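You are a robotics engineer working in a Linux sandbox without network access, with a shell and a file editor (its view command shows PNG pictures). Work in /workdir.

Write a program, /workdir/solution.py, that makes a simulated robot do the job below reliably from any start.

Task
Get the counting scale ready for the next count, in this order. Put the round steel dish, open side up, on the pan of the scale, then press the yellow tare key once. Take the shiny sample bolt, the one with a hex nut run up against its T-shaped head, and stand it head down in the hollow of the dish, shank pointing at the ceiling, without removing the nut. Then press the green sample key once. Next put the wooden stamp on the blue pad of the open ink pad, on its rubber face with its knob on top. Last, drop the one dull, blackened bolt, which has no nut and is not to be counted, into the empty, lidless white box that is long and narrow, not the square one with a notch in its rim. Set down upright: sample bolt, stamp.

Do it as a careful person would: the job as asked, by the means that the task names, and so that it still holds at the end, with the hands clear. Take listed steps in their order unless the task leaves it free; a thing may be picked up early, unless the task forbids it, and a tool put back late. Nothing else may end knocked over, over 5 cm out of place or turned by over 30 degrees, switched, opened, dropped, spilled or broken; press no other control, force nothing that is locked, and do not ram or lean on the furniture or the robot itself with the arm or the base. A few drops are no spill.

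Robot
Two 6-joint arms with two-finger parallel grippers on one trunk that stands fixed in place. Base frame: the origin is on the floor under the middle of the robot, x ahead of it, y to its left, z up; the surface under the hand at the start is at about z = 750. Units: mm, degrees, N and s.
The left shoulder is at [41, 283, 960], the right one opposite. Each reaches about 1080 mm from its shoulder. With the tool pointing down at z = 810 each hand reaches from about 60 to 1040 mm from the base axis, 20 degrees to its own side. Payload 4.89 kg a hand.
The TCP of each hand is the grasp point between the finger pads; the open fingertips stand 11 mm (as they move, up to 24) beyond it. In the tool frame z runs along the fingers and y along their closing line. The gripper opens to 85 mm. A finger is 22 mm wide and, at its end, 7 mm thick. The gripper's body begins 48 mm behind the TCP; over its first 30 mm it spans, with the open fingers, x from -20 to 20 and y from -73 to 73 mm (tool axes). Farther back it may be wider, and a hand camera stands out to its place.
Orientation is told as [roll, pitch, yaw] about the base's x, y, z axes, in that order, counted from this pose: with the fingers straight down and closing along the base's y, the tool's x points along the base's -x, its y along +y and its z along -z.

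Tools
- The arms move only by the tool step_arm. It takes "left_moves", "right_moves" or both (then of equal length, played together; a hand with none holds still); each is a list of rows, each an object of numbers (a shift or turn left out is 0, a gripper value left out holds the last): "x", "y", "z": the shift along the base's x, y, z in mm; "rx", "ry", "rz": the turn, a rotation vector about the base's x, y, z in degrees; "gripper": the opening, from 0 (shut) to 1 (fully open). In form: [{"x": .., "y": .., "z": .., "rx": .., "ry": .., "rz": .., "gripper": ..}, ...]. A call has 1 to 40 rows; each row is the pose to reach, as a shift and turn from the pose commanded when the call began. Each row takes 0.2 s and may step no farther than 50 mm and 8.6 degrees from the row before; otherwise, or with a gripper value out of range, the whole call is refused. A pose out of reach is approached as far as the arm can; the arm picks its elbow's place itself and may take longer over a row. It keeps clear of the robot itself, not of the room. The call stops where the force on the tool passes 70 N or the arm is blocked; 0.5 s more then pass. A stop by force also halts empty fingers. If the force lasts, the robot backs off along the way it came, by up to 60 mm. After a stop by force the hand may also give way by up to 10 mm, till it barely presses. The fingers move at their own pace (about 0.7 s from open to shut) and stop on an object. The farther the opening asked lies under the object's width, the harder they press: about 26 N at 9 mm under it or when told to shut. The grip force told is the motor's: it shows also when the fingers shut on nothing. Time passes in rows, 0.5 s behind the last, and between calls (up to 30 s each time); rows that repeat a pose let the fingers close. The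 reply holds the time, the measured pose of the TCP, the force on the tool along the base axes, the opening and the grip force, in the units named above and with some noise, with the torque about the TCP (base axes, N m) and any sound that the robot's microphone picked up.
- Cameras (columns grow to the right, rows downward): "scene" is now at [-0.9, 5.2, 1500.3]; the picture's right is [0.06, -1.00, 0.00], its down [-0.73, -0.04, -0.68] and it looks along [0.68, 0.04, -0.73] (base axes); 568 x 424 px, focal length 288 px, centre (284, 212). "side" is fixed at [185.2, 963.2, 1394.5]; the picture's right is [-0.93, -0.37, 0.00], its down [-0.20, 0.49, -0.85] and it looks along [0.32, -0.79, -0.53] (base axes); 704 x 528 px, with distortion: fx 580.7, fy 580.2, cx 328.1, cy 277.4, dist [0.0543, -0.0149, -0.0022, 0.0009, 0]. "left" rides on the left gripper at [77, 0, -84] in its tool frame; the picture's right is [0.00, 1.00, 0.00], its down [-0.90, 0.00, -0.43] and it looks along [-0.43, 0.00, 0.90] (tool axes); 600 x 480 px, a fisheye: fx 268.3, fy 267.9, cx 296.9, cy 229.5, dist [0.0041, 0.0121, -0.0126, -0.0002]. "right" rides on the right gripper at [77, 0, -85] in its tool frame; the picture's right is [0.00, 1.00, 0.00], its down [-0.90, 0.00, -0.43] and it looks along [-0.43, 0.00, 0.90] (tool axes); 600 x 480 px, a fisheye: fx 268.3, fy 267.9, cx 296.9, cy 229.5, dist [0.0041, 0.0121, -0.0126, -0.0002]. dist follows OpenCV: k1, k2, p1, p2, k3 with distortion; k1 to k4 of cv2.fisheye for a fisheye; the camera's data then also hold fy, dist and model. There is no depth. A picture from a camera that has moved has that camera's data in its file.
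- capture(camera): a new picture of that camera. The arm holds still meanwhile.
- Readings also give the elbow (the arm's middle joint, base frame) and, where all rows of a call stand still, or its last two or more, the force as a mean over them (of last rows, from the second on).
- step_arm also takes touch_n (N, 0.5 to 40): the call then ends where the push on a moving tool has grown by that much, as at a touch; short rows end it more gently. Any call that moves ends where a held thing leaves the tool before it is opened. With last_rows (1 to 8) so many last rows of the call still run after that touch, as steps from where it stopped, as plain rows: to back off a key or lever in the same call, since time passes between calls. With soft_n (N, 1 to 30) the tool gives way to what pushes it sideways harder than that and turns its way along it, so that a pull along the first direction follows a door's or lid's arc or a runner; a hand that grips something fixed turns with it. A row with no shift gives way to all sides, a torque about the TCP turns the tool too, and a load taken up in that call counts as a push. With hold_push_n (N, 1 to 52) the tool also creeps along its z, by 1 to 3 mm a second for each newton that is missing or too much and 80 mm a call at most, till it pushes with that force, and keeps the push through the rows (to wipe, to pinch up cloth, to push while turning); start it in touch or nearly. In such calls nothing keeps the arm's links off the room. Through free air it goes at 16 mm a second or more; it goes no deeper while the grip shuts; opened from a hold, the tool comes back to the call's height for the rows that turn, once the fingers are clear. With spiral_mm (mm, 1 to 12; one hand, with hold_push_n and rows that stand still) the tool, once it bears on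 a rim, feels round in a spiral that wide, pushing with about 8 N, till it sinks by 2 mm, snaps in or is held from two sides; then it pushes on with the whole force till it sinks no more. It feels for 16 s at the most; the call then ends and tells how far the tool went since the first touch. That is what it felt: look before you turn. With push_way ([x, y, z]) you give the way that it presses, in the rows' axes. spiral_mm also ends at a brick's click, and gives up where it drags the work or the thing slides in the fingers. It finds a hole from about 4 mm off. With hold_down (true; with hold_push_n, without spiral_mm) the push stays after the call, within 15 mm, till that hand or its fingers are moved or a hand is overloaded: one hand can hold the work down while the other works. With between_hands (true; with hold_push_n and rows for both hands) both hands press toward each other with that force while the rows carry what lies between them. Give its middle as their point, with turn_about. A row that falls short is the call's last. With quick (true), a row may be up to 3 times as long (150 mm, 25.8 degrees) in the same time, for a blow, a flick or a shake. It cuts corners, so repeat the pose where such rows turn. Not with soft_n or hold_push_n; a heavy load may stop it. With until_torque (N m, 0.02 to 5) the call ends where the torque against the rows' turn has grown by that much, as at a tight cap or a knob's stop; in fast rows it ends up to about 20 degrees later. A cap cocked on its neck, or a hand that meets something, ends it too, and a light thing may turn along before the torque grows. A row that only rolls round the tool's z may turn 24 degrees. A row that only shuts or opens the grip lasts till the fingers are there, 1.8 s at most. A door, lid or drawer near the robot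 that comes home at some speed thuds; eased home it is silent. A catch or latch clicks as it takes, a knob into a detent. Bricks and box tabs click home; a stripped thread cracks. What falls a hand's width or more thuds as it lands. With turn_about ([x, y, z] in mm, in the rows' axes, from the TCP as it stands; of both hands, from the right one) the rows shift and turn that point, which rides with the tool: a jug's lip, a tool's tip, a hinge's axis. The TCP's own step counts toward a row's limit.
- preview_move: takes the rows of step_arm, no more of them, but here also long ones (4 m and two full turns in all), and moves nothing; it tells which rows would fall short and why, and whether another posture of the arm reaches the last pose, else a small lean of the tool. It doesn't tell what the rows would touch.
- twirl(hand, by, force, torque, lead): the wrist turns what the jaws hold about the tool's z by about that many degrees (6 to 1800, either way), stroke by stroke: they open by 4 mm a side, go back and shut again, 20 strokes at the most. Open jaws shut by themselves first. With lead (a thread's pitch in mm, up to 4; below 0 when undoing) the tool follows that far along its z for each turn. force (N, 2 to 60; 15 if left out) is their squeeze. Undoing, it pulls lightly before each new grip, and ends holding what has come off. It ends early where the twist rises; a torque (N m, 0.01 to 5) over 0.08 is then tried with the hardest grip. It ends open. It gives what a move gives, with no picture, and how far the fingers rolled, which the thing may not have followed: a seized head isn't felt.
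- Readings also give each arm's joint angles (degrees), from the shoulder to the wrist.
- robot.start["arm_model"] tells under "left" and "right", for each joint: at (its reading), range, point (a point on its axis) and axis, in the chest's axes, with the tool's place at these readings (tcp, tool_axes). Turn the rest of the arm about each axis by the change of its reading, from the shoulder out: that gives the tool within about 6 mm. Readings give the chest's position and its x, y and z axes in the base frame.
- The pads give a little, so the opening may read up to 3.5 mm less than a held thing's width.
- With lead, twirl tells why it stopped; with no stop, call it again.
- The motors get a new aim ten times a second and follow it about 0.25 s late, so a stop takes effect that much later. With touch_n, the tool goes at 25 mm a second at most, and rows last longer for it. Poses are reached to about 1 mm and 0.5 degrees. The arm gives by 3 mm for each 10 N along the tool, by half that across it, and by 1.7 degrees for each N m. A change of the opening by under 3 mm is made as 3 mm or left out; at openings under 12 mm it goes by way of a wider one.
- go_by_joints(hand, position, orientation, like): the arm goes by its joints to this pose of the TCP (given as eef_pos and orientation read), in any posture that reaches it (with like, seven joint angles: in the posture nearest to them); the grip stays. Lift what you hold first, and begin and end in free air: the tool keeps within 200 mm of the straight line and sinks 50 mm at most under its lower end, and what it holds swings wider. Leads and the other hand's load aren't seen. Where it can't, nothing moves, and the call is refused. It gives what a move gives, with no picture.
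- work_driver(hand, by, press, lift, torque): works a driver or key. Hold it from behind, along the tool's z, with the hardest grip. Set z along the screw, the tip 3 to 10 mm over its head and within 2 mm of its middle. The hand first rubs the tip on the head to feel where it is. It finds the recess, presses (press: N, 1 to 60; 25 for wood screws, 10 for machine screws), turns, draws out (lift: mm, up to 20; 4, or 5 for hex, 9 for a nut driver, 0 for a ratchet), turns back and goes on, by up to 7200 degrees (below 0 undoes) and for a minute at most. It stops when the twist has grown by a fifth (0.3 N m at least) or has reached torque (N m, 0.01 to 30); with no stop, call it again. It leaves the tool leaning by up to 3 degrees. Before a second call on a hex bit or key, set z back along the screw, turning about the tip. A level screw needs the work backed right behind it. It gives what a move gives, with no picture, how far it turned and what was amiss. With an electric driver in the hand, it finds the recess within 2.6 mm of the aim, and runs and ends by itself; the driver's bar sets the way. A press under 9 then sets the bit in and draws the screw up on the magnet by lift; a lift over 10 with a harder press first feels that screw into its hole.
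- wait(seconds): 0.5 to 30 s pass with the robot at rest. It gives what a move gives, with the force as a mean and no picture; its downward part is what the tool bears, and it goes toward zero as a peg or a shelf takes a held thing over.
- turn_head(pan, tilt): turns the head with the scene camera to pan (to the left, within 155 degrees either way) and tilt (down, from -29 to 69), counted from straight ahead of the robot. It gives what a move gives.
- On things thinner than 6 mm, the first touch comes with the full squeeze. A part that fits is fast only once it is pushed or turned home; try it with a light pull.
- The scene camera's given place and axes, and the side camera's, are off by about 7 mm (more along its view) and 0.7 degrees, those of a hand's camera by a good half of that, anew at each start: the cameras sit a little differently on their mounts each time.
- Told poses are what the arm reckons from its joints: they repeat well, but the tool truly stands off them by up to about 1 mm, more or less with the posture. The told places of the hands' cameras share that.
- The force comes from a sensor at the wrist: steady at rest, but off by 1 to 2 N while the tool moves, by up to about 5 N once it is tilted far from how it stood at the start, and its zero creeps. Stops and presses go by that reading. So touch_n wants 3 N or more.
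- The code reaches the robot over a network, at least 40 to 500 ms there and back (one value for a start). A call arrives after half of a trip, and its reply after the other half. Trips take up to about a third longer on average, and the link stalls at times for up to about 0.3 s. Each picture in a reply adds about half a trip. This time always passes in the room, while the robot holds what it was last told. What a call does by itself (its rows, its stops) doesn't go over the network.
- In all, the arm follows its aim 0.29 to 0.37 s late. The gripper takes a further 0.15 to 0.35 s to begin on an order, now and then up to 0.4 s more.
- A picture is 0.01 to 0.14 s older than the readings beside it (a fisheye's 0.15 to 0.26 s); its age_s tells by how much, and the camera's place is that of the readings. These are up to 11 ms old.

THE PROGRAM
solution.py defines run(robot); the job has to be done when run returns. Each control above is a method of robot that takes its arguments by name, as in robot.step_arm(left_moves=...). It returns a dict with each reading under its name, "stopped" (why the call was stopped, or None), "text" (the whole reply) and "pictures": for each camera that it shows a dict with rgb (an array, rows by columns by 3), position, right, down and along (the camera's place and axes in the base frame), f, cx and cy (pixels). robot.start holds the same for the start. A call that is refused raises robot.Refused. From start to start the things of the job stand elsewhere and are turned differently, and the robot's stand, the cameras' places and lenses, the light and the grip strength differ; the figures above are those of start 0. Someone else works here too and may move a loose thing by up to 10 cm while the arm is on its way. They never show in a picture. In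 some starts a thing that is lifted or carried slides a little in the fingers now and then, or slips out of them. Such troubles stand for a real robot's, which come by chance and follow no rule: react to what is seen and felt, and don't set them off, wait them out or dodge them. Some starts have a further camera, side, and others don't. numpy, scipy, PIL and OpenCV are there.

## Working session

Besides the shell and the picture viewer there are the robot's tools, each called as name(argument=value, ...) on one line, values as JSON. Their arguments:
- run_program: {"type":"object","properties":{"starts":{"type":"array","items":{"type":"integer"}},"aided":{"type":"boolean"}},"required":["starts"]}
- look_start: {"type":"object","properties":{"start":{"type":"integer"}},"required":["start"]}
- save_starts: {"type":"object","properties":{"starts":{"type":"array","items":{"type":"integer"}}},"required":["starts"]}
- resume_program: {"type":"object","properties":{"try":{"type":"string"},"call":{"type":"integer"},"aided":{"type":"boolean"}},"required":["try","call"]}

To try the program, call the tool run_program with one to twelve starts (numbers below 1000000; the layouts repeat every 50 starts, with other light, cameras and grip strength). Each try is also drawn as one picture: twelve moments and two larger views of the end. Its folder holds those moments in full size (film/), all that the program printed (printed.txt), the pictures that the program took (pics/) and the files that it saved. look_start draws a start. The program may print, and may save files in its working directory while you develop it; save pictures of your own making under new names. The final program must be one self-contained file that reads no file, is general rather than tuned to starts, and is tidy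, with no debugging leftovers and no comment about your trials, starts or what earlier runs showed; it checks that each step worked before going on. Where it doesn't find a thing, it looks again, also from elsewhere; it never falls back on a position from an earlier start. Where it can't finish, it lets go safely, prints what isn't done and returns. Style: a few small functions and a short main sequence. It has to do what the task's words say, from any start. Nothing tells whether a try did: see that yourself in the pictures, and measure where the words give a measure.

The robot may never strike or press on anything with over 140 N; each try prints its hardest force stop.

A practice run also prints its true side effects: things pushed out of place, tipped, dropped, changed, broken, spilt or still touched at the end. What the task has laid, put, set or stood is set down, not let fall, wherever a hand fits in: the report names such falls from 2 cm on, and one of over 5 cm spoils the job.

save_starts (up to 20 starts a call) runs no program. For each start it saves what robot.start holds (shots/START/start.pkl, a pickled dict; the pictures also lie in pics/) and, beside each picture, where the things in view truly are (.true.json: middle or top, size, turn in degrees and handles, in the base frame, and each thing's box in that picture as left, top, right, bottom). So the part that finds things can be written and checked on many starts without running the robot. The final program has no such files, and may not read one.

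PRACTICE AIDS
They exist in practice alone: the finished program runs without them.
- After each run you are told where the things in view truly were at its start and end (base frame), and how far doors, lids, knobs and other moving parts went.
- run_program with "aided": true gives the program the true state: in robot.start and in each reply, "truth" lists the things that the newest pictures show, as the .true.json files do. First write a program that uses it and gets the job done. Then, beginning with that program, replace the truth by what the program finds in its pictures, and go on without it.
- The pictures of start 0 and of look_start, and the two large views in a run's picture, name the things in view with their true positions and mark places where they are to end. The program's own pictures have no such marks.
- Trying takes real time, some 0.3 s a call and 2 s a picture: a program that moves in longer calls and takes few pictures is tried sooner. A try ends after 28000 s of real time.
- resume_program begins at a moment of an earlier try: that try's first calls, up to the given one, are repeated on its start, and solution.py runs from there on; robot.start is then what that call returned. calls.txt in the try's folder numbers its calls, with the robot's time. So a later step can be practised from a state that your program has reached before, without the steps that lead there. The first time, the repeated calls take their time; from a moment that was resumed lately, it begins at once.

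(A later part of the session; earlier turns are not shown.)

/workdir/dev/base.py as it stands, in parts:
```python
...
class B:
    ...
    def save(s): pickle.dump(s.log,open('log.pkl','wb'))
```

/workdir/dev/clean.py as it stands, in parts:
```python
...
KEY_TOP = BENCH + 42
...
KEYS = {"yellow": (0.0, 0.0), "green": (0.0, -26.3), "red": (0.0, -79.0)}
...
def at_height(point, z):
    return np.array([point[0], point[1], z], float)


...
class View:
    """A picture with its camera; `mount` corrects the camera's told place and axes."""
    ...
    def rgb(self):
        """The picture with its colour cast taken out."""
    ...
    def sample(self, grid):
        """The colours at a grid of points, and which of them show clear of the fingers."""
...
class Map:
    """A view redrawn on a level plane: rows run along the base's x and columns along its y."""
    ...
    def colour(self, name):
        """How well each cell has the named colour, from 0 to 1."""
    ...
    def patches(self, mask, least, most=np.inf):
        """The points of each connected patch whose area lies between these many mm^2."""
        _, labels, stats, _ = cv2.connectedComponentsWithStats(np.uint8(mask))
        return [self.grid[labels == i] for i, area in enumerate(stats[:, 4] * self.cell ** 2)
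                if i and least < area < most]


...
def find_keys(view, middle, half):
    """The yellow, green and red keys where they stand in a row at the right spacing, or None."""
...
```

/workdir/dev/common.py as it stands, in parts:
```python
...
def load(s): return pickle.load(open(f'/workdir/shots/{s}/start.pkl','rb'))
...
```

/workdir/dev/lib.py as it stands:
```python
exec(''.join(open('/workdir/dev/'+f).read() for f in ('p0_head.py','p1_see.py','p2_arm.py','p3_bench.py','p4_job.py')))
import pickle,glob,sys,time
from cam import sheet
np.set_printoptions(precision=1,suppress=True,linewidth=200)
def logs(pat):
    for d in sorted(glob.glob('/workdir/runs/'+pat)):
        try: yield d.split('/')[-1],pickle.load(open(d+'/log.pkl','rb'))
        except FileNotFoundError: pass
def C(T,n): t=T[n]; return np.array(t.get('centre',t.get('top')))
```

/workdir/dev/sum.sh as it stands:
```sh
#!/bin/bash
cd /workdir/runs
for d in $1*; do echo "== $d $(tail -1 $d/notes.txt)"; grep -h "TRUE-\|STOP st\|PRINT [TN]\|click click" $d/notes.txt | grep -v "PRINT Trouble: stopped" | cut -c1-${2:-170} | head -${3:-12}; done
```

run_program(starts=[184,185,186,187,188,189,200,201,202,203], aided=true)

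```text
start 184: the program ran to its end; ended at 410 s after 281 calls; force stops 0; side effects: none; picture: runs/025_start184/film.png
truly, at the start (base frame, mm): steel parts dish middle [340.0, 83.0, 771.0], turned 8.0 degrees; scale pan top [435.0, -250.0, 812.0], turned -90.0 degrees; tare key middle [321.0, -274.0, 789.0], slid to -0.0 (shut 0.0, open 2.0); sample bolt middle [520.0, 2.0, 757.0], turned 90.0 degrees; dish top [340.0, 83.0, 764.0], turned 8.0 degrees; sample key middle [321.0, -300.0, 789.0], slid to -0.0 (shut 0.0, open 2.0); rubber stamp middle [535.0, 388.0, 789.0], turned -40.0 degrees; ink pad top [334.0, 317.0, 764.0], turned -144.0 degrees; blackened t-bolt middle [528.0, 169.0, 755.0], turned -50.0 degrees; oblong lidless box middle [987.0, 226.0, 800.0], turned -139.0 degrees; shipping carton near flap middle [742.0, -190.0, 1113.0], turned to -0.0 degrees (shut 0.0, open 150.0); scale pan middle [435.0, -250.0, 808.0], turned -90.0 degrees; shipping carton right flap middle [858.0, -324.0, 1119.0], turned to -0.0 degrees (shut 0.0, open 150.0); counting scale middle [405.0, -250.0, 777.0], turned -90.0 degrees; shipping carton left flap middle [915.0, -149.0, 1119.0], turned to -0.0 degrees (shut 0.0, open 150.0); clear key middle [321.0, -327.0, 789.0], slid to -0.0 (shut 0.0, open 2.0)
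truly, at the end (base frame, mm): steel parts dish middle [432.0, -250.0, 833.0], turned 7.0 degrees; scale pan top [435.0, -250.0, 812.0], turned -90.0 degrees; tare key middle [321.0, -274.0, 789.0], slid to -0.0 (shut 0.0, open 2.0); sample bolt middle [433.0, -251.0, 854.0], turned -90.0 degrees; dish top [432.0, -250.0, 826.0], turned 7.0 degrees; sample key middle [321.0, -300.0, 789.0], slid to -0.0 (shut 0.0, open 2.0); rubber stamp middle [332.0, 316.0, 803.0], turned 37.0 degrees; ink pad top [334.0, 317.0, 764.0], turned -144.0 degrees; blackened t-bolt middle [992.0, 222.0, 758.0], turned -5.0 degrees; oblong lidless box middle [987.0, 226.0, 800.0], turned -139.0 degrees; part-filled box left dust flap middle [426.0, -789.0, 865.0], turned to 120.0 degrees (shut 0.0, open 120.0); reject bin middle [410.0, -640.0, 812.0], turned -90.0 degrees; bore gauge middle [350.0, -450.0, 778.0], turned -90.0 degrees; part-filled box lid middle [573.0, -863.0, 948.0], turned to 112.0 degrees (shut 0.0, open 112.0); power key middle [321.0, -353.0, 789.0], slid to -0.0 (shut 0.0, open 2.0); hex nut middle [433.0, -251.0, 837.0], turned -90.0 degrees
truly, parts that move: tare key slides from 0 (shut) to 2 (open) mm: -0 at the start, -0 to 1.9 on the way, -0 at the end; sample key slides from 0 (shut) to 2 (open) mm: -0 at the start, -0 to 1.4 on the way, -0 at the end; shipping carton near flap turns from 0 (shut) to 150 (open) degrees: -0 at the start, -0 to -0 on the way, -0 at the end; shipping carton right flap turns from 0 (shut) to 150 (open) degrees: -0 at the start, -0 to -0 on the way, -0 at the end; shipping carton left flap turns from 0 (shut) to 150 (open) degrees: -0 at the start, -0 to -0 on the way, -0 at the end; clear key slides from 0 (shut) to 2 (open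) mm: -0 at the start, -0 to -0 on the way, -0 at the end; power key slides from 0 (shut) to 2 (open) mm: -0 at the start, -0 to -0 on the way, -0 at the end; part-filled box left dust flap turns from 0 (shut) to 120 (open) degrees: 120 at the start, 120 to 120 on the way, 120 at the end
All steps are done.

start 185: the program ran to its end; ended at 558 s after 308 calls; force stops 0; side effects: none; picture: runs/025_start185/film.png
truly, at the start (base frame, mm): steel parts dish middle [333.0, -14.0, 771.0], turned -90.0 degrees; scale pan top [435.0, -250.0, 812.0], turned -90.0 degrees; tare key middle [321.0, -274.0, 789.0], slid to -0.0 (shut 0.0, open 2.0); sample bolt middle [520.0, 2.0, 757.0], turned 90.0 degrees; dish top [333.0, -14.0, 764.0], turned -90.0 degrees; sample key middle [321.0, -300.0, 789.0], slid to -0.0 (shut 0.0, open 2.0); rubber stamp middle [384.0, 462.0, 789.0], turned -51.0 degrees; ink pad top [400.0, 162.0, 764.0], turned -10.0 degrees; blackened t-bolt middle [537.0, 326.0, 755.0], turned -150.0 degrees; oblong lidless box middle [987.0, 226.0, 800.0], turned -139.0 degrees; shipping carton near flap middle [742.0, -190.0, 1113.0], turned to -0.0 degrees (shut 0.0, open 150.0); shipping carton right flap middle [858.0, -324.0, 1119.0], turned to -0.0 degrees (shut 0.0, open 150.0); shipping carton left flap middle [915.0, -149.0, 1119.0], turned to -0.0 degrees (shut 0.0, open 150.0); scale pan middle [435.0, -250.0, 808.0], turned -90.0 degrees; counting scale middle [405.0, -250.0, 777.0], turned -90.0 degrees; hex nut middle [520.0, 19.0, 759.0], turned 90.0 degrees
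truly, at the end (base frame, mm): steel parts dish middle [432.0, -249.0, 833.0], turned -124.0 degrees; scale pan top [436.0, -250.0, 812.0], turned -90.0 degrees; tare key middle [321.0, -274.0, 789.0], slid to -0.0 (shut 0.0, open 2.0); sample bolt middle [430.0, -245.0, 854.0], turned -90.0 degrees; dish top [432.0, -249.0, 826.0], turned -124.0 degrees; sample key middle [321.0, -300.0, 789.0], slid to -0.0 (shut 0.0, open 2.0); rubber stamp middle [399.0, 163.0, 803.0], turned -6.0 degrees; ink pad top [400.0, 162.0, 764.0], turned -9.0 degrees; blackened t-bolt middle [984.0, 226.0, 758.0], turned 177.0 degrees; oblong lidless box middle [987.0, 226.0, 800.0], turned -139.0 degrees; part-filled box left dust flap middle [426.0, -789.0, 865.0], turned to 120.0 degrees (shut 0.0, open 120.0); reject bin middle [410.0, -640.0, 812.0], turned -90.0 degrees; bore gauge middle [350.0, -450.0, 778.0], turned -90.0 degrees; part-filled box lid middle [574.0, -862.0, 948.0], turned to 112.0 degrees (shut 0.0, open 112.0); power key middle [321.0, -353.0, 789.0], slid to -0.0 (shut 0.0, open 2.0); clear key middle [321.0, -327.0, 789.0], slid to -0.0 (shut 0.0, open 2.0)
truly, parts that move: tare key slides from 0 (shut) to 2 (open) mm: -0 at the start, -0 to 1.4 on the way, -0 at the end; sample key slides from 0 (shut) to 2 (open) mm: -0 at the start, -0 to 1.8 on the way, -0 at the end; shipping carton near flap turns from 0 (shut) to 150 (open) degrees: -0 at the start, -0 to -0 on the way, -0 at the end; shipping carton right flap turns from 0 (shut) to 150 (open) degrees: -0 at the start, -0 to -0 on the way, -0 at the end; shipping carton left flap turns from 0 (shut) to 150 (open) degrees: -0 at the start, -0 to -0 on the way, -0 at the end; clear key slides from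 0 (shut) to 2 (open) mm: -0 at the start, -0 to -0 on the way, -0 at the end; power key slides from 0 (shut) to 2 (open) mm: -0 at the start, -0 to -0 on the way, -0 at the end; part-filled box left dust flap turns from 0 (shut) to 120 (open) degrees: 120 at the start, 120 to 120 on the way, 120 at the end
All steps are done.

start 186: the program ran to its end; ended at 472 s after 338 calls; force stops 0; side effects: none; picture: runs/025_start186/film.png
truly, at the start (base frame, mm): steel parts dish middle [466.0, 84.0, 771.0], turned 176.0 degrees; scale pan top [485.0, -200.0, 812.0], turned -90.0 degrees; tare key middle [371.0, -224.0, 789.0], slid to -0.0 (shut 0.0, open 2.0); sample bolt middle [570.0, 52.0, 757.0], turned 90.0 degrees; dish top [466.0, 84.0, 764.0], turned 176.0 degrees; sample key middle [371.0, -250.0, 789.0], slid to -0.0 (shut 0.0, open 2.0); rubber stamp middle [484.0, 563.0, 789.0], turned 20.0 degrees; ink pad top [383.0, 333.0, 764.0], turned -35.0 degrees; blackened t-bolt middle [604.0, 228.0, 755.0], turned -69.0 degrees; oblong lidless box middle [1037.0, 276.0, 800.0], turned -139.0 degrees; shipping carton near flap middle [792.0, -140.0, 1113.0], turned to -0.0 degrees (shut 0.0, open 150.0); scale pan middle [485.0, -200.0, 808.0], turned -90.0 degrees; counting scale middle [455.0, -200.0, 777.0], turned -90.0 degrees; hex nut middle [570.0, 69.0, 759.0], turned 90.0 degrees; shipping carton right flap middle [908.0, -274.0, 1119.0], turned to -0.0 degrees (shut 0.0, open 150.0); shipping carton left flap middle [965.0, -99.0, 1119.0], turned to -0.0 degrees (shut 0.0, open 150.0)
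truly, at the end (base frame, mm): steel parts dish middle [489.0, -200.0, 833.0], turned 180.0 degrees; scale pan top [485.0, -200.0, 812.0], turned -90.0 degrees; tare key middle [371.0, -224.0, 789.0], slid to -0.0 (shut 0.0, open 2.0); sample bolt middle [488.0, -199.0, 854.0], turned -90.0 degrees; dish top [489.0, -200.0, 826.0], turned 180.0 degrees; sample key middle [371.0, -250.0, 789.0], slid to -0.0 (shut 0.0, open 2.0); rubber stamp middle [387.0, 334.0, 803.0], turned -36.0 degrees; ink pad top [383.0, 333.0, 764.0], turned -35.0 degrees; blackened t-bolt middle [1044.0, 274.0, 758.0], turned 1.0 degrees; oblong lidless box middle [1037.0, 276.0, 800.0], turned -139.0 degrees; part-filled box left dust flap middle [476.0, -739.0, 865.0], turned to 120.0 degrees (shut 0.0, open 120.0); reject bin middle [460.0, -590.0, 812.0], turned -90.0 degrees; part-filled box lid middle [623.0, -813.0, 948.0], turned to 112.0 degrees (shut 0.0, open 112.0); bore gauge middle [400.0, -400.0, 778.0], turned -90.0 degrees; power key middle [371.0, -303.0, 789.0], slid to -0.0 (shut 0.0, open 2.0); part-filled box right dust flap middle [484.0, -900.0, 866.0], turned to 115.0 degrees (shut 0.0, open 115.0)
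truly, parts that move: tare key slides from 0 (shut) to 2 (open) mm: -0 at the start, -0 to 1.6 on the way, -0 at the end; sample key slides from 0 (shut) to 2 (open) mm: -0 at the start, -0 to 2 on the way, -0 at the end; shipping carton near flap turns from 0 (shut) to 150 (open) degrees: -0 at the start, -0 to -0 on the way, -0 at the end; shipping carton right flap turns from 0 (shut) to 150 (open) degrees: -0 at the start, -0 to -0 on the way, -0 at the end; shipping carton left flap turns from 0 (shut) to 150 (open) degrees: -0 at the start, -0 to -0 on the way, -0 at the end; clear key slides from 0 (shut) to 2 (open) mm: -0 at the start, -0 to -0 on the way, -0 at the end; part-filled box left dust flap turns from 0 (shut) to 120 (open) degrees: 120 at the start, 120 to 120 on the way, 120 at the end; part-filled box lid turns from 0 (shut) to 112 (open) degrees: 112 at the start, 112 to 112 on the way, 112 at the end
Trouble: the right camera does not see the keys
Trouble: the right camera does not see the keys
All steps are done.

start 187: the program ran to its end; ended at 397 s after 282 calls; force stops 0; side effects: none; picture: runs/025_start187/film.png
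truly, at the start (base frame, mm): steel parts dish middle [443.0, -74.0, 771.0], turned 88.0 degrees; scale pan top [485.0, -300.0, 812.0], turned -90.0 degrees; tare key middle [371.0, -324.0, 789.0], slid to -0.0 (shut 0.0, open 2.0); sample bolt middle [570.0, -48.0, 757.0], turned 90.0 degrees; dish top [443.0, -74.0, 764.0], turned 88.0 degrees; sample key middle [371.0, -350.0, 789.0], slid to -0.0 (shut 0.0, open 2.0); rubber stamp middle [396.0, 127.0, 789.0], turned 39.0 degrees; ink pad top [480.0, 406.0, 764.0], turned 29.0 degrees; blackened t-bolt middle [477.0, 101.0, 755.0], turned -92.0 degrees; oblong lidless box middle [1037.0, 176.0, 800.0], turned -139.0 degrees; shipping carton near flap middle [792.0, -240.0, 1113.0], turned to -0.0 degrees (shut 0.0, open 150.0); scale pan middle [485.0, -300.0, 808.0], turned -90.0 degrees; counting scale middle [455.0, -300.0, 777.0], turned -90.0 degrees; clear key middle [371.0, -377.0, 789.0], slid to -0.0 (shut 0.0, open 2.0); ink pad middle [462.0, 438.0, 758.0], turned 29.0 degrees; power key middle [371.0, -403.0, 789.0], slid to -0.0 (shut 0.0, open 2.0)
truly, at the end (base frame, mm): steel parts dish middle [485.0, -301.0, 833.0], turned 89.0 degrees; scale pan top [485.0, -300.0, 812.0], turned -90.0 degrees; tare key middle [371.0, -324.0, 789.0], slid to -0.0 (shut 0.0, open 2.0); sample bolt middle [483.0, -302.0, 854.0], turned -90.0 degrees; dish top [485.0, -301.0, 826.0], turned 89.0 degrees; sample key middle [371.0, -350.0, 789.0], slid to -0.0 (shut 0.0, open 2.0); rubber stamp middle [479.0, 406.0, 803.0], turned 31.0 degrees; ink pad top [480.0, 406.0, 764.0], turned 29.0 degrees; blackened t-bolt middle [1034.0, 173.0, 758.0], turned 174.0 degrees; oblong lidless box middle [1037.0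, 176.0, 800.0], turned -139.0 degrees; bore gauge middle [400.0, -500.0, 778.0], turned -90.0 degrees; reject bin middle [460.0, -690.0, 812.0], turned -90.0 degrees; power key middle [371.0, -403.0, 789.0], slid to -0.0 (shut 0.0, open 2.0); part-filled box left dust flap middle [476.0, -839.0, 865.0], turned to 120.0 degrees (shut 0.0, open 120.0); clear key middle [371.0, -377.0, 789.0], slid to -0.0 (shut 0.0, open 2.0); hex nut middle [483.0, -302.0, 837.0], turned -90.0 degrees
truly, parts that move: tare key slides from 0 (shut) to 2 (open) mm: -0 at the start, -0 to 1.4 on the way, -0 at the end; sample key slides from 0 (shut) to 2 (open) mm: -0 at the start, -0 to 1.2 on the way, -0 at the end; shipping carton near flap turns from 0 (shut) to 150 (open) degrees: -0 at the start, -0 to -0 on the way, -0 at the end; clear key slides from 0 (shut) to 2 (open) mm: -0 at the start, -0 to -0 on the way, -0 at the end; power key slides from 0 (shut) to 2 (open) mm: -0 at the start, -0 to -0 on the way, -0 at the end; part-filled box left dust flap turns from 0 (shut) to 120 (open) degrees: 120 at the start, 120 to 120 on the way, 120 at the end; oblong lidless box dust flap turns from 0 (shut) to 124 (open) degrees: 124 at the start, 124 to 124 on the way, 124 at the end; notched box dust flap turns from 0 (shut) to 205 (open) degrees: 205 at the start, 205 to 205 on the way, 205 at the end
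All steps are done.

start 188: the program ran to its end; ended at 501 s after 281 calls; force stops 0; side effects: none; picture: runs/025_start188/film.png
truly, at the start (base frame, mm): steel parts dish middle [344.0, 122.0, 771.0], turned 0.0 degrees; scale pan top [435.0, -250.0, 812.0], turned -90.0 degrees; tare key middle [321.0, -274.0, 789.0], slid to -0.0 (shut 0.0, open 2.0); sample bolt middle [520.0, 2.0, 757.0], turned 90.0 degrees; dish top [344.0, 122.0, 764.0], turned 0.0 degrees; sample key middle [321.0, -300.0, 789.0], slid to -0.0 (shut 0.0, open 2.0); rubber stamp middle [514.0, 282.0, 789.0], turned -122.0 degrees; ink pad top [342.0, 368.0, 764.0], turned 10.0 degrees; blackened t-bolt middle [435.0, 246.0, 755.0], turned 51.0 degrees; oblong lidless box middle [987.0, 226.0, 800.0], turned -139.0 degrees; shipping carton near flap middle [742.0, -190.0, 1113.0], turned to -0.0 degrees (shut 0.0, open 150.0); scale pan middle [435.0, -250.0, 808.0], turned -90.0 degrees; shipping carton right flap middle [858.0, -324.0, 1119.0], turned to -0.0 degrees (shut 0.0, open 150.0); counting scale middle [405.0, -250.0, 777.0], turned -90.0 degrees; free end of the plastic sheet middle [754.0, 289.0, 752.0], its own corners [[609.0, 662.0, 750.0], [707.0, 83.0, 751.0], [981.0, 34.0, 750.0], [748.0, 642.0, 751.0]], 100% lying open; t-bolt middle [773.0, 328.0, 755.0], turned 70.0 degrees
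truly, at the end (base frame, mm): steel parts dish middle [435.0, -250.0, 833.0], turned 0.0 degrees; scale pan top [435.0, -250.0, 812.0], turned -90.0 degrees; tare key middle [321.0, -274.0, 789.0], slid to -0.0 (shut 0.0, open 2.0); sample bolt middle [431.0, -249.0, 854.0], turned -90.0 degrees; dish top [435.0, -250.0, 826.0], turned 0.0 degrees; sample key middle [321.0, -300.0, 789.0], slid to -0.0 (shut 0.0, open 2.0); rubber stamp middle [340.0, 367.0, 803.0], turned -169.0 degrees; ink pad top [342.0, 368.0, 764.0], turned 10.0 degrees; blackened t-bolt middle [994.0, 222.0, 758.0], turned -5.0 degrees; oblong lidless box middle [987.0, 226.0, 800.0], turned -139.0 degrees; part-filled box left dust flap middle [426.0, -789.0, 865.0], turned to 120.0 degrees (shut 0.0, open 120.0); reject bin middle [410.0, -640.0, 812.0], turned -90.0 degrees; bore gauge middle [350.0, -450.0, 778.0], turned -90.0 degrees; part-filled box lid middle [573.0, -863.0, 948.0], turned to 112.0 degrees (shut 0.0, open 112.0); power key middle [321.0, -353.0, 789.0], slid to -0.0 (shut 0.0, open 2.0); ink pad middle [336.0, 404.0, 758.0], turned 10.0 degrees
truly, parts that move: tare key slides from 0 (shut) to 2 (open) mm: -0 at the start, -0 to 1.7 on the way, -0 at the end; sample key slides from 0 (shut) to 2 (open) mm: -0 at the start, -0 to 1.4 on the way, -0 at the end; shipping carton near flap turns from 0 (shut) to 150 (open) degrees: -0 at the start, -0 to -0 on the way, -0 at the end; shipping carton right flap turns from 0 (shut) to 150 (open) degrees: -0 at the start, -0 to -0 on the way, -0 at the end; part-filled box left dust flap turns from 0 (shut) to 120 (open) degrees: 120 at the start, 120 to 120 on the way, 120 at the end; part-filled box lid turns from 0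 (shut) to 112 (open) degrees: 112 at the start, 112 to 112 on the way, 112 at the end; power key slides from 0 (shut) to 2 (open) mm: -0 at the start, -0 to -0 on the way, -0 at the end; clear key slides from 0 (shut) to 2 (open) mm: -0 at the start, -0 to -0 on the way, -0 at the end
All steps are done.

start 189: the program ran to its end; ended at 467 s after 286 calls; force stops 0; side effects: none; picture: runs/025_start189/film.png
truly, at the start (base frame, mm): steel parts dish middle [467.0, 47.0, 771.0], turned 95.0 degrees; scale pan top [485.0, -200.0, 812.0], turned -90.0 degrees; tare key middle [371.0, -224.0, 789.0], slid to -0.0 (shut 0.0, open 2.0); sample bolt middle [570.0, 52.0, 757.0], turned 90.0 degrees; dish top [467.0, 47.0, 764.0], turned 95.0 degrees; sample key middle [371.0, -250.0, 789.0], slid to -0.0 (shut 0.0, open 2.0); rubber stamp middle [521.0, 214.0, 789.0], turned -148.0 degrees; ink pad top [525.0, 491.0, 764.0], turned 1.0 degrees; blackened t-bolt middle [347.0, 219.0, 755.0], turned -119.0 degrees; oblong lidless box middle [1037.0, 276.0, 800.0], turned -139.0 degrees; shipping carton near flap middle [792.0, -140.0, 1113.0], turned to -0.0 degrees (shut 0.0, open 150.0); scale pan middle [485.0, -200.0, 808.0], turned -90.0 degrees; shipping carton right flap middle [908.0, -274.0, 1119.0], turned to -0.0 degrees (shut 0.0, open 150.0); ink pad middle [524.0, 527.0, 758.0], turned 1.0 degrees; counting scale middle [455.0, -200.0, 777.0], turned -90.0 degrees; clear key middle [371.0, -277.0, 789.0], slid to -0.0 (shut 0.0, open 2.0)
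truly, at the end (base frame, mm): steel parts dish middle [486.0, -200.0, 833.0], turned 96.0 degrees; scale pan top [485.0, -200.0, 812.0], turned -90.0 degrees; tare key middle [371.0, -224.0, 789.0], slid to -0.0 (shut 0.0, open 2.0); sample bolt middle [487.0, -203.0, 854.0], turned -90.0 degrees; dish top [486.0, -200.0, 826.0], turned 96.0 degrees; sample key middle [371.0, -250.0, 789.0], slid to -0.0 (shut 0.0, open 2.0); rubber stamp middle [527.0, 491.0, 803.0], turned 179.0 degrees; ink pad top [525.0, 491.0, 764.0], turned 1.0 degrees; blackened t-bolt middle [1035.0, 274.0, 758.0], turned 178.0 degrees; oblong lidless box middle [1037.0, 276.0, 800.0], turned -139.0 degrees; part-filled box left dust flap middle [476.0, -739.0, 865.0], turned to 120.0 degrees (shut 0.0, open 120.0); reject bin middle [460.0, -590.0, 812.0], turned -90.0 degrees; part-filled box lid middle [623.0, -813.0, 948.0], turned to 112.0 degrees (shut 0.0, open 112.0); bore gauge middle [400.0, -400.0, 778.0], turned -90.0 degrees; ink pad middle [524.0, 527.0, 758.0], turned 1.0 degrees; power key middle [371.0, -303.0, 789.0], slid to -0.0 (shut 0.0, open 2.0)
truly, parts that move: tare key slides from 0 (shut) to 2 (open) mm: -0 at the start, -0 to 1.6 on the way, -0 at the end; sample key slides from 0 (shut) to 2 (open) mm: -0 at the start, -0 to 1.5 on the way, -0 at the end; shipping carton near flap turns from 0 (shut) to 150 (open) degrees: -0 at the start, -0 to -0 on the way, -0 at the end; shipping carton right flap turns from 0 (shut) to 150 (open) degrees: -0 at the start, -0 to -0 on the way, -0 at the end; clear key slides from 0 (shut) to 2 (open) mm: -0 at the start, -0 to -0 on the way, -0 at the end; power key slides from 0 (shut) to 2 (open) mm: -0 at the start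, -0 to -0 on the way, -0 at the end; part-filled box left dust flap turns from 0 (shut) to 120 (open) degrees: 120 at the start, 120 to 120 on the way, 120 at the end; part-filled box lid turns from 0 (shut) to 112 (open) degrees: 112 at the start, 112 to 112 on the way, 112 at the end
All steps are done.

start 200: the program ran to its end; ended at 410 s after 280 calls; force stops 0; side effects: none; picture: runs/025_start200/film.png
truly, at the start (base frame, mm): steel parts dish middle [341.0, 7.0, 771.0], turned -87.0 degrees; scale pan top [435.0, -250.0, 812.0], turned -90.0 degrees; tare key middle [321.0, -274.0, 789.0], slid to -0.0 (shut 0.0, open 2.0); sample bolt middle [520.0, 2.0, 757.0], turned 90.0 degrees; dish top [341.0, 7.0, 764.0], turned -87.0 degrees; sample key middle [321.0, -300.0, 789.0], slid to -0.0 (shut 0.0, open 2.0); rubber stamp middle [374.0, 190.0, 789.0], turned 103.0 degrees; ink pad top [390.0, 431.0, 764.0], turned 36.0 degrees; blackened t-bolt middle [466.0, 73.0, 755.0], turned 46.0 degrees; oblong lidless box middle [987.0, 226.0, 800.0], turned -139.0 degrees; shipping carton near flap middle [742.0, -190.0, 1113.0], turned to -0.0 degrees (shut 0.0, open 150.0); scale pan middle [435.0, -250.0, 808.0], turned -90.0 degrees; t-bolt middle [773.0, 328.0, 755.0], turned 70.0 degrees; free end of the plastic sheet middle [754.0, 289.0, 752.0], its own corners [[609.0, 662.0, 750.0], [707.0, 83.0, 751.0], [981.0, 34.0, 750.0], [748.0, 642.0, 751.0]], 100% lying open; t-bolt middle [773.0, 435.0, 755.0], turned 82.0 degrees; t-bolt middle [798.0, 375.0, 755.0], turned -72.0 degrees
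truly, at the end (base frame, mm): steel parts dish middle [435.0, -249.0, 833.0], turned -103.0 degrees; scale pan top [435.0, -250.0, 812.0], turned -90.0 degrees; tare key middle [321.0, -274.0, 789.0], slid to -0.0 (shut 0.0, open 2.0); sample bolt middle [432.0, -247.0, 854.0], turned -89.0 degrees; dish top [435.0, -249.0, 826.0], turned -103.0 degrees; sample key middle [321.0, -300.0, 789.0], slid to -0.0 (shut 0.0, open 2.0); rubber stamp middle [387.0, 429.0, 803.0], turned -145.0 degrees; ink pad top [390.0, 431.0, 764.0], turned 36.0 degrees; blackened t-bolt middle [989.0, 228.0, 758.0], turned -1.0 degrees; oblong lidless box middle [987.0, 226.0, 800.0], turned -139.0 degrees; part-filled box left dust flap middle [426.0, -789.0, 865.0], turned to 120.0 degrees (shut 0.0, open 120.0); reject bin middle [410.0, -640.0, 812.0], turned -90.0 degrees; bore gauge middle [350.0, -450.0, 778.0], turned -90.0 degrees; part-filled box lid middle [573.0, -863.0, 948.0], turned to 112.0 degrees (shut 0.0, open 112.0); ink pad middle [369.0, 460.0, 758.0], turned 36.0 degrees; power key middle [321.0, -353.0, 789.0], slid to -0.0 (shut 0.0, open 2.0)
truly, parts that move: tare key slides from 0 (shut) to 2 (open) mm: -0 at the start, -0 to 1.4 on the way, -0 at the end; sample key slides from 0 (shut) to 2 (open) mm: -0 at the start, -0 to 1.3 on the way, -0 at the end; shipping carton near flap turns from 0 (shut) to 150 (open) degrees: -0 at the start, -0 to -0 on the way, -0 at the end; part-filled box left dust flap turns from 0 (shut) to 120 (open) degrees: 120 at the start, 120 to 120 on the way, 120 at the end; part-filled box lid turns from 0 (shut) to 112 (open) degrees: 112 at the start, 112 to 112 on the way, 112 at the end; power key slides from 0 (shut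) to 2 (open) mm: -0 at the start, -0 to -0 on the way, -0 at the end; clear key slides from 0 (shut) to 2 (open) mm: -0 at the start, -0 to -0 on the way, -0 at the end; oblong lidless box dust flap turns from 0 (shut) to 124 (open) degrees: 124 at the start, 124 to 124 on the way, 124 at the end
All steps are done.

start 201: the program ran to its end; ended at 601 s after 335 calls; force stops 0; side effects: none; picture: runs/025_start201/film.png
truly, at the start (base frame, mm): steel parts dish middle [346.0, 25.0, 771.0], turned 93.0 degrees; scale pan top [435.0, -300.0, 812.0], turned -90.0 degrees; tare key middle [321.0, -324.0, 789.0], slid to -0.0 (shut 0.0, open 2.0); sample bolt middle [520.0, -48.0, 757.0], turned 90.0 degrees; dish top [346.0, 25.0, 764.0], turned 93.0 degrees; sample key middle [321.0, -350.0, 789.0], slid to -0.0 (shut 0.0, open 2.0); rubber stamp middle [420.0, 357.0, 789.0], turned 78.0 degrees; ink pad top [342.0, 185.0, 764.0], turned 6.0 degrees; blackened t-bolt middle [555.0, 92.0, 755.0], turned 89.0 degrees; oblong lidless box middle [987.0, 176.0, 800.0], turned -139.0 degrees; shipping carton near flap middle [742.0, -240.0, 1113.0], turned to -0.0 degrees (shut 0.0, open 150.0); scale pan middle [435.0, -300.0, 808.0], turned -90.0 degrees; counting scale middle [405.0, -300.0, 777.0], turned -90.0 degrees; ink pad middle [338.0, 221.0, 758.0], turned 6.0 degrees; hex nut middle [520.0, -31.0, 759.0], turned 90.0 degrees; shipping carton right flap middle [858.0, -374.0, 1119.0], turned to -0.0 degrees (shut 0.0, open 150.0)
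truly, at the end (base frame, mm): steel parts dish middle [434.0, -299.0, 833.0], turned 166.0 degrees; scale pan top [435.0, -300.0, 812.0], turned -90.0 degrees; tare key middle [321.0, -324.0, 789.0], slid to -0.0 (shut 0.0, open 2.0); sample bolt middle [432.0, -296.0, 854.0], turned -90.0 degrees; dish top [434.0, -299.0, 826.0], turned 166.0 degrees; sample key middle [321.0, -350.0, 789.0], slid to -0.0 (shut 0.0, open 2.0); rubber stamp middle [341.0, 175.0, 803.0], turned 1.0 degrees; ink pad top [343.0, 175.0, 764.0], turned 1.0 degrees; blackened t-bolt middle [988.0, 175.0, 758.0], turned 173.0 degrees; oblong lidless box middle [987.0, 176.0, 800.0], turned -139.0 degrees; reject bin middle [410.0, -690.0, 812.0], turned -90.0 degrees; bore gauge middle [350.0, -500.0, 778.0], turned -90.0 degrees; part-filled box left dust flap middle [426.0, -839.0, 865.0], turned to 120.0 degrees (shut 0.0, open 120.0); power key middle [321.0, -403.0, 789.0], slid to -0.0 (shut 0.0, open 2.0); hex nut middle [432.0, -296.0, 837.0], turned -90.0 degrees; clear key middle [321.0, -377.0, 789.0], slid to -0.0 (shut 0.0, open 2.0)
truly, parts that move: tare key slides from 0 (shut) to 2 (open) mm: -0 at the start, -0 to 1.6 on the way, -0 at the end; sample key slides from 0 (shut) to 2 (open) mm: -0 at the start, -0 to 2 on the way, -0 at the end; shipping carton near flap turns from 0 (shut) to 150 (open) degrees: -0 at the start, -0 to -0 on the way, -0 at the end; shipping carton right flap turns from 0 (shut) to 150 (open) degrees: -0 at the start, -0 to -0 on the way, -0 at the end; part-filled box left dust flap turns from 0 (shut) to 120 (open) degrees: 120 at the start, 120 to 120 on the way, 120 at the end; power key slides from 0 (shut) to 2 (open) mm: -0 at the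 start, -0 to -0 on the way, -0 at the end; clear key slides from 0 (shut) to 2 (open) mm: -0 at the start, -0 to -0 on the way, -0 at the end; oblong lidless box dust flap turns from 0 (shut) to 124 (open) degrees: 124 at the start, 124 to 124 on the way, 124 at the end
Trouble: the stamp did not come to rest where it should
All steps are done.

start 202: the program ran to its end; ended at 479 s after 290 calls; force stops 0; side effects: none; picture: runs/025_start202/film.png
truly, at the start (base frame, mm): steel parts dish middle [373.0, 83.0, 771.0], turned 174.0 degrees; scale pan top [435.0, -300.0, 812.0], turned -90.0 degrees; tare key middle [321.0, -324.0, 789.0], slid to -0.0 (shut 0.0, open 2.0); sample bolt middle [520.0, -48.0, 757.0], turned 90.0 degrees; dish top [373.0, 83.0, 764.0], turned 174.0 degrees; sample key middle [321.0, -350.0, 789.0], slid to -0.0 (shut 0.0, open 2.0); rubber stamp middle [528.0, 49.0, 789.0], turned -176.0 degrees; ink pad top [349.0, 378.0, 764.0], turned -119.0 degrees; blackened t-bolt middle [341.0, 229.0, 755.0], turned -67.0 degrees; oblong lidless box middle [987.0, 176.0, 800.0], turned -139.0 degrees; shipping carton near flap middle [742.0, -240.0, 1113.0], turned to -0.0 degrees (shut 0.0, open 150.0); scale pan middle [435.0, -300.0, 808.0], turned -90.0 degrees; counting scale middle [405.0, -300.0, 777.0], turned -90.0 degrees; hex nut middle [520.0, -31.0, 759.0], turned 90.0 degrees; shipping carton right flap middle [858.0, -374.0, 1119.0], turned to -0.0 degrees (shut 0.0, open 150.0); shipping carton left flap middle [915.0, -199.0, 1119.0], turned to -0.0 degrees (shut 0.0, open 150.0)
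truly, at the end (base frame, mm): steel parts dish middle [438.0, -298.0, 833.0], turned 177.0 degrees; scale pan top [436.0, -300.0, 812.0], turned -90.0 degrees; tare key middle [321.0, -324.0, 789.0], slid to -0.0 (shut 0.0, open 2.0); sample bolt middle [441.0, -301.0, 854.0], turned -91.0 degrees; dish top [438.0, -298.0, 826.0], turned 177.0 degrees; sample key middle [321.0, -350.0, 789.0], slid to -0.0 (shut 0.0, open 2.0); rubber stamp middle [352.0, 379.0, 803.0], turned -122.0 degrees; ink pad top [349.0, 378.0, 764.0], turned -119.0 degrees; blackened t-bolt middle [991.0, 176.0, 758.0], turned -5.0 degrees; oblong lidless box middle [987.0, 176.0, 800.0], turned -139.0 degrees; reject bin middle [410.0, -690.0, 812.0], turned -90.0 degrees; bore gauge middle [350.0, -500.0, 778.0], turned -90.0 degrees; part-filled box left dust flap middle [426.0, -839.0, 865.0], turned to 120.0 degrees (shut 0.0, open 120.0); power key middle [321.0, -403.0, 789.0], slid to -0.0 (shut 0.0, open 2.0); hex nut middle [441.0, -301.0, 837.0], turned -91.0 degrees; clear key middle [321.0, -377.0, 789.0], slid to -0.0 (shut 0.0, open 2.0)
truly, parts that move: tare key slides from 0 (shut) to 2 (open) mm: -0 at the start, -0 to 1.7 on the way, -0 at the end; sample key slides from 0 (shut) to 2 (open) mm: -0 at the start, -0 to 2 on the way, -0 at the end; shipping carton near flap turns from 0 (shut) to 150 (open) degrees: -0 at the start, -0 to -0 on the way, -0 at the end; shipping carton right flap turns from 0 (shut) to 150 (open) degrees: -0 at the start, -0 to -0 on the way, -0 at the end; shipping carton left flap turns from 0 (shut) to 150 (open) degrees: -0 at the start, -0 to -0 on the way, -0 at the end; clear key slides from 0 (shut) to 2 (open) mm: -0 at the start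, -0 to -0 on the way, -0 at the end; power key slides from 0 (shut) to 2 (open) mm: -0 at the start, -0 to -0 on the way, -0 at the end; part-filled box left dust flap turns from 0 (shut) to 120 (open) degrees: 120 at the start, 120 to 120 on the way, 120 at the end
All steps are done.

start 203: the program ran to its end; ended at 406 s after 280 calls; force stops 0; side effects: none; picture: runs/025_start203/film.png
truly, at the start (base frame, mm): steel parts dish middle [371.0, -17.0, 771.0], turned 93.0 degrees; scale pan top [435.0, -250.0, 812.0], turned -90.0 degrees; tare key middle [321.0, -274.0, 789.0], slid to -0.0 (shut 0.0, open 2.0); sample bolt middle [520.0, 2.0, 757.0], turned 90.0 degrees; dish top [371.0, -17.0, 764.0], turned 93.0 degrees; sample key middle [321.0, -300.0, 789.0], slid to -0.0 (shut 0.0, open 2.0); rubber stamp middle [517.0, 370.0, 789.0], turned 128.0 degrees; ink pad top [309.0, 280.0, 764.0], turned -82.0 degrees; blackened t-bolt middle [516.0, 91.0, 755.0], turned 131.0 degrees; oblong lidless box middle [987.0, 226.0, 800.0], turned -139.0 degrees; shipping carton near flap middle [742.0, -190.0, 1113.0], turned to -0.0 degrees (shut 0.0, open 150.0); scale pan middle [435.0, -250.0, 808.0], turned -90.0 degrees; counting scale middle [405.0, -250.0, 777.0], turned -90.0 degrees; clear key middle [321.0, -327.0, 789.0], slid to -0.0 (shut 0.0, open 2.0); power key middle [321.0, -353.0, 789.0], slid to -0.0 (shut 0.0, open 2.0); shipping carton right flap middle [858.0, -324.0, 1119.0], turned to -0.0 degrees (shut 0.0, open 150.0)
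truly, at the end (base frame, mm): steel parts dish middle [436.0, -250.0, 833.0], turned 95.0 degrees; scale pan top [435.0, -250.0, 812.0], turned -90.0 degrees; tare key middle [321.0, -274.0, 789.0], slid to -0.0 (shut 0.0, open 2.0); sample bolt middle [438.0, -250.0, 854.0], turned -89.0 degrees; dish top [436.0, -250.0, 826.0], turned 95.0 degrees; sample key middle [321.0, -300.0, 789.0], slid to -0.0 (shut 0.0, open 2.0); rubber stamp middle [311.0, 280.0, 803.0], turned 102.0 degrees; ink pad top [309.0, 280.0, 764.0], turned -82.0 degrees; blackened t-bolt middle [986.0, 222.0, 758.0], turned 177.0 degrees; oblong lidless box middle [987.0, 226.0, 800.0], turned -139.0 degrees; part-filled box left dust flap middle [426.0, -789.0, 865.0], turned to 120.0 degrees (shut 0.0, open 120.0); reject bin middle [410.0, -640.0, 812.0], turned -90.0 degrees; bore gauge middle [350.0, -450.0, 778.0], turned -90.0 degrees; part-filled box lid middle [573.0, -863.0, 948.0], turned to 112.0 degrees (shut 0.0, open 112.0); power key middle [321.0, -353.0, 789.0], slid to -0.0 (shut 0.0, open 2.0); hex nut middle [438.0, -250.0, 837.0], turned -89.0 degrees
truly, parts that move: tare key slides from 0 (shut) to 2 (open) mm: -0 at the start, -0 to 1.7 on the way, -0 at the end; sample key slides from 0 (shut) to 2 (open) mm: -0 at the start, -0 to 1.6 on the way, -0 at the end; shipping carton near flap turns from 0 (shut) to 150 (open) degrees: -0 at the start, -0 to -0 on the way, -0 at the end; clear key slides from 0 (shut) to 2 (open) mm: -0 at the start, -0 to -0 on the way, -0 at the end; power key slides from 0 (shut) to 2 (open) mm: -0 at the start, -0 to -0 on the way, -0 at the end; shipping carton right flap turns from 0 (shut) to 150 (open) degrees: -0 at the start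, -0 to -0 on the way, -0 at the end; part-filled box left dust flap turns from 0 (shut) to 120 (open) degrees: 120 at the start, 120 to 120 on the way, 120 at the end; part-filled box lid turns from 0 (shut) to 112 (open) degrees: 112 at the start, 112 to 112 on the way, 112 at the end
All steps are done.
```

```bash
cd /workdir/dev; ./sum.sh 025; echo; cut -c1-170 ../runs/025_start186/notes.txt | head -12; echo; grep -n "" ../runs/025_start201/notes.txt | cut -c1-170 | sed -n 24,60p; ls ../runs/025_start186/pics | head -50
```

```text
== 025_start184   410 cpu 41
== 025_start185   557 cpu 46
  138 TRUE-MOVED steel parts dish [333. -14. 771.] -90.0 -> [329. -14. 771.] -93.0 tilt 0 hand [294.9, 49.7, 792.8]
== 025_start186   472 cpu 50
   38 PRINT Trouble: the right camera does not see the keys
   75 PRINT Trouble: the right camera does not see the keys
  178 TRUE-MOVED steel parts dish [466.  84. 771.] 176.0 -> [469.  84. 772.] 179.0 tilt 1 hand [465.9, 156.8, 793.3]
  436 TRUE-MOVED blackened t-bolt [604. 228. 755.] -69.0 -> [607. 229. 755.] -69.0 tilt 0 hand [607.3, 226.5, 775.4]
== 025_start187   397 cpu 43
  100 TRUE-MOVED steel parts dish [443. -74. 771.] 88.0 -> [443. -77. 771.] 89.0 tilt 0 hand [444.2, -4.2, 792.8]
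== 025_start188   501 cpu 43
== 025_start189   466 cpu 40
  117 TRUE-MOVED steel parts dish [467.  47. 771.] 95.0 -> [468.  44. 771.] 96.0 tilt 1 hand [466.7, 115.2, 792.5]
== 025_start200   410 cpu 42
== 025_start201   600 cpu 55
  370 TRUE-SLID rubber stamp [ 0.1 -0.2 17.2] at [338. 185. 803.] tilt 0 w 28.1
  370 PRINT Trouble: the stamp did not come to rest where it should
  374 TRUE-SLID rubber stamp [ 47.  -29.7  20. ] at [345. 197. 803.] tilt 0 w 0.0
  374 STOP stopped in row 5 (left hand): the held thing left the tool; the commanded pose is now the measured one [] [368.1, 248.0, 867.9] 0.0
  383 TRUE-SLID rubber stamp [  0.1  -0.4 -90.1] at [345. 197. 803.] tilt 0 w 0.0
  385 TRUE-MOVED ink pad top [342. 185. 764.] 6.0 -> [343. 175. 764.] 1.0 tilt None hand [367.8, 248.2, 778.6]
  567 TRUE-SLID blackened t-bolt [-0.7 -1.  -1.9] at [950. 177. 936.] tilt 23 w 9.9
== 025_start202   479 cpu 44
  118 TRUE-MOVED steel parts dish [373.  83. 771.] 174.0 -> [376.  82. 772.] 177.0 tilt 1 hand [373.4, 154.9, 793.7]
== 025_start203   406 cpu 41

   38 PRINT Trouble: the right camera does not see the keys
   75 PRINT Trouble: the right camera does not see the keys
  112 cal right [ 2.2  1.3 -7.5  0.2  0.2 -0.3]
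  140 cal left [ 2.6 -1.2 -1.2  0.3  0.2 -0.1]
  152 find stamp err [ 1.2 -0.6] a0 z750 s1.40 pic 4
  164 find dish err [ 0.1 -0.6] a0 z750 s1.27 pic 6
  171 hover dish err [ 0.1 -0.6] a0 z750 s0.74 spin -0 pic 7
  176 feel left False [0.1 0.8 0. ] 
  178 TRUE-MOVED steel parts dish [466.  84. 771.] 176.0 -> [469.  84. 772.] 179.0 tilt 1 hand [465.9, 156.8, 793.3]
  178 took dish 2.8
  190 feel left True [-0.1  0.1 21.9] 
  200 find dish err [ 1.6 -0.3] a0 z812 s1.41 pic 9

24:  348 hover stamp err [-0.4  1.3] a0 z750 s1.33 spin 78 pic 26
25:  356 feel left False [-0.5 -0.3 -0.9] 
26:  358 took stamp 28.5
27:  365 hover ink pad err [-3.   0.6] a1 z750 s1.00 spin 7 pic 27
28:  370 TRUE-SLID rubber stamp [ 0.1 -0.2 17.2] at [338. 185. 803.] tilt 0 w 28.1
29:  370 feel left True [ 0.2 -0.4 38.9] 
30:  370 PRINT Trouble: the stamp did not come to rest where it should
31:  374 TRUE-SLID rubber stamp [ 47.  -29.7  20. ] at [345. 197. 803.] tilt 0 w 0.0
32:  374 STOP stopped in row 5 (left hand): the held thing left the tool; the commanded pose is now the measured one [] [368.1, 248.0, 867.9] 0.0
33:  383 TRUE-SLID rubber stamp [  0.1  -0.4 -90.1] at [345. 197. 803.] tilt 0 w 0.0
34:  383 feel left True [-0.2  0.   2.9] 
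35:  385 TRUE-MOVED ink pad top [342. 185. 764.] 6.0 -> [343. 175. 764.] 1.0 tilt None hand [367.8, 248.2, 778.6]
36:  409 find ink pad err [-0.4  0.6] a1 z750 s1.35 pic 29
37:  425 find stamp err [-1.   0.1] a0 z764 s1.43 pic 31
38:  432 put_stamp_on_pad [([0.0, 0.0], 1.43)]
39:  441 hover stamp err [-0.5  0.6] a-1 z764 s1.29 spin 14 pic 33
40:  449 feel left False [-0.   0.4  0.6] 
41:  451 took stamp 28.5
42:  456 hover ink pad err [-2.8  0.6] a0 z750 s1.11 spin 2 pic 34
43:  465 feel left True [ 0.6 -0.5 22. ] 
44:  479 find ink pad err [-0.3  0.6] a0 z750 s1.42 pic 36
45:  492 find stamp err [-1.   0.1] a1 z764 s1.43 pic 38
46:  511 find long white box err [-0.3 -2.9] a0 z750 s1.28 pic 40
47:  528 find blackened bolt err [-0.8 -0.4] a0 z750 s1.17 pic 42
48:  541 hover blackened bolt err [-0.3  2.1] a1 z750 s1.22 spin 89 pic 43
49:  554 feel left False [ 0.5 -0.5  0.1] 
50:  556 took blackened bolt 9.9
51:  567 TRUE-SLID blackened t-bolt [-0.7 -1.  -1.9] at [950. 177. 936.] tilt 23 w 9.9
52:  569 hover long white box err [-1.5 -0.4] a0 z750 s1.07 spin -7 pic 44
53:  575 feel left False [-0.  -0.4  0.2] 
54:  587 find long white box err [-2.8 -0.4] a0 z750 s1.27 pic 46
55:  592 reject_is_in_box [([6.0, -0.0], 1.44), ([-98.0, 15.0], 0.69), ([-20.0, 2.0], 0.73), ([92.0, -44.0], 0.67)]
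56:  592 PRINT All steps are done.
57:  600 cpu 55
000_left.json
000_left.png
000_right.json
000_right.png
000_scene.json
000_scene.png
000_side.json
000_side.png
008_scene.json
008_scene.png
013_right.json
013_right.png
017_right.json
017_right.png
020_right.json
020_right.png
024_right.json
024_right.png
027_right.json
027_right.png
031_right.json
031_right.png
043_scene.json
043_scene.png
048_right.json
048_right.png
052_right.json
052_right.png
055_right.json
055_right.png
059_right.json
059_right.png
062_right.json
062_right.png
066_right.json
066_right.png
078_scene.json
078_scene.png
083_right.json
083_right.png
087_right.json
087_right.png
090_right.json
090_right.png
094_right.json
094_right.png
097_right.json
097_right.png
101_right.json
101_right.png
```

```bash
cd /workdir/dev && cat > t2.py <<'E'
from lib import *
import json
from PIL import Image
d='/workdir/runs/025_start186/pics/'
def pic(f):
    j=json.load(open(f[:-4]+'.json')); j['rgb']=np.array(Image.open(f).convert('RGB')); return j
ims=[]
for f in sorted(glob.glob(d+'*_right.png'))[1:19]:
    p=pic(f); v=View(p); k=find_keys(v,(371,-224),160)
    middle=at_height((371,-224),KEY_TOP); plane=Map(v,middle,160,max(0.5,np.linalg.norm(v.place-middle)/600))
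    out=[]
    for n,(x,y) in KEYS.items():
        c=v.sample([[np.array([371+x,-224+y,KEY_TOP])]])[0]; out.append(cv2.cvtColor(c,cv2.COLOR_RGB2HSV)[0,0].round(2).tolist())
        out.append([round(len(q)*plane.cell**2) for q in plane.patches(plane.colour(n)>.5,20)])
    print(f[-13:],k is not None,np.round((p['rgb'].reshape(-1,3).mean(0)/v.rgb.reshape(-1,3).mean(0)),2).tolist(),[np.round(o,2).tolist() for o in out])
    ims.append(p['rgb'])
Image.fromarray(np.vstack([np.hstack(ims[:3]),np.hstack(ims[3:6])])).save('m0.png')
E
python t2.py
```

```text
013_right.png False [1.01, 0.99, 0.99] [[65.33, 0.24, 256.76], [], [136.65, 0.27, 256.76], [348], [7.1, 0.31, 251.21], [22]]
017_right.png False [1.01, 0.99, 0.99] [[63.44, 0.34, 256.84], [], [130.86, 0.31, 233.58], [346], [4.64, 0.45, 251.34], [289]]
020_right.png True [1.01, 0.99, 0.99] [[58.7, 0.53, 253.01], [370], [133.35, 0.36, 213.61], [368], [3.21, 0.46, 252.29], [317]]
024_right.png True [1.01, 0.99, 1.0] [[61.52, 0.44, 256.16], [79, 195], [131.99, 0.35, 224.24], [370], [5.18, 0.5, 252.72], [330]]
027_right.png True [1.01, 0.99, 0.99] [[46.44, 0.6, 247.24], [36, 424], [133.93, 0.41, 169.92], [405], [2.58, 0.6, 215.42], [360]]
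031_right.png False [1.01, 0.99, 0.99] [[60.33, 0.3, 250.31], [435, 73], [135.99, 0.35, 248.53], [384], [4.37, 0.4, 252.42], [193]]
048_right.png False [1.01, 0.99, 0.99] [[63.82, 0.31, 256.62], [42], [132.95, 0.32, 253.9], [363], [4.85, 0.37, 251.58], [102]]
052_right.png False [1.02, 0.99, 0.99] [[64.49, 0.31, 256.96], [], [132.95, 0.33, 251.57], [344], [4.21, 0.39, 250.55], [121]]
055_right.png True [1.01, 0.99, 0.99] [[48.0, 0.6, 251.55], [376], [134.03, 0.36, 190.01], [372], [2.12, 0.47, 229.25], [323]]
059_right.png True [1.01, 0.99, 0.99] [[60.42, 0.44, 253.93], [44, 293], [132.08, 0.36, 220.72], [365], [4.45, 0.5, 253.14], [335]]
062_right.png True [1.01, 0.99, 0.99] [[48.14, 0.59, 253.52], [41, 420], [132.01, 0.41, 181.3], [412], [3.92, 0.62, 224.83], [360]]
066_right.png False [1.01, 1.0, 0.99] [[62.77, 0.3, 256.05], [406, 94], [134.55, 0.34, 248.13], [383], [4.79, 0.4, 251.41], [213]]
083_right.png False [1.01, 0.99, 0.99] [[62.26, 0.34, 254.77], [70], [134.19, 0.31, 237.49], [368], [4.04, 0.43, 250.87], [267]]
087_right.png False [1.01, 0.99, 0.99] [[63.28, 0.34, 256.71], [], [132.03, 0.32, 231.97], [344], [4.31, 0.45, 251.88], [307]]
090_right.png True [1.01, 0.99, 0.99] [[46.55, 0.6, 253.4], [377], [133.1, 0.35, 191.25], [370], [3.12, 0.47, 228.47], [322]]
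094_right.png True [1.01, 0.99, 0.99] [[55.57, 0.48, 253.1], [74, 363], [133.34, 0.36, 209.64], [373], [3.92, 0.52, 251.77], [330]]
097_right.png True [1.01, 0.99, 0.99] [[47.09, 0.59, 249.5], [37, 417], [132.93, 0.4, 174.75], [414], [2.77, 0.61, 214.88], [363]]
101_right.png True [1.01, 1.0, 0.99] [[56.8, 0.34, 233.23], [387, 127], [135.33, 0.35, 216.61], [384], [3.89, 0.44, 238.33], [324]]
```

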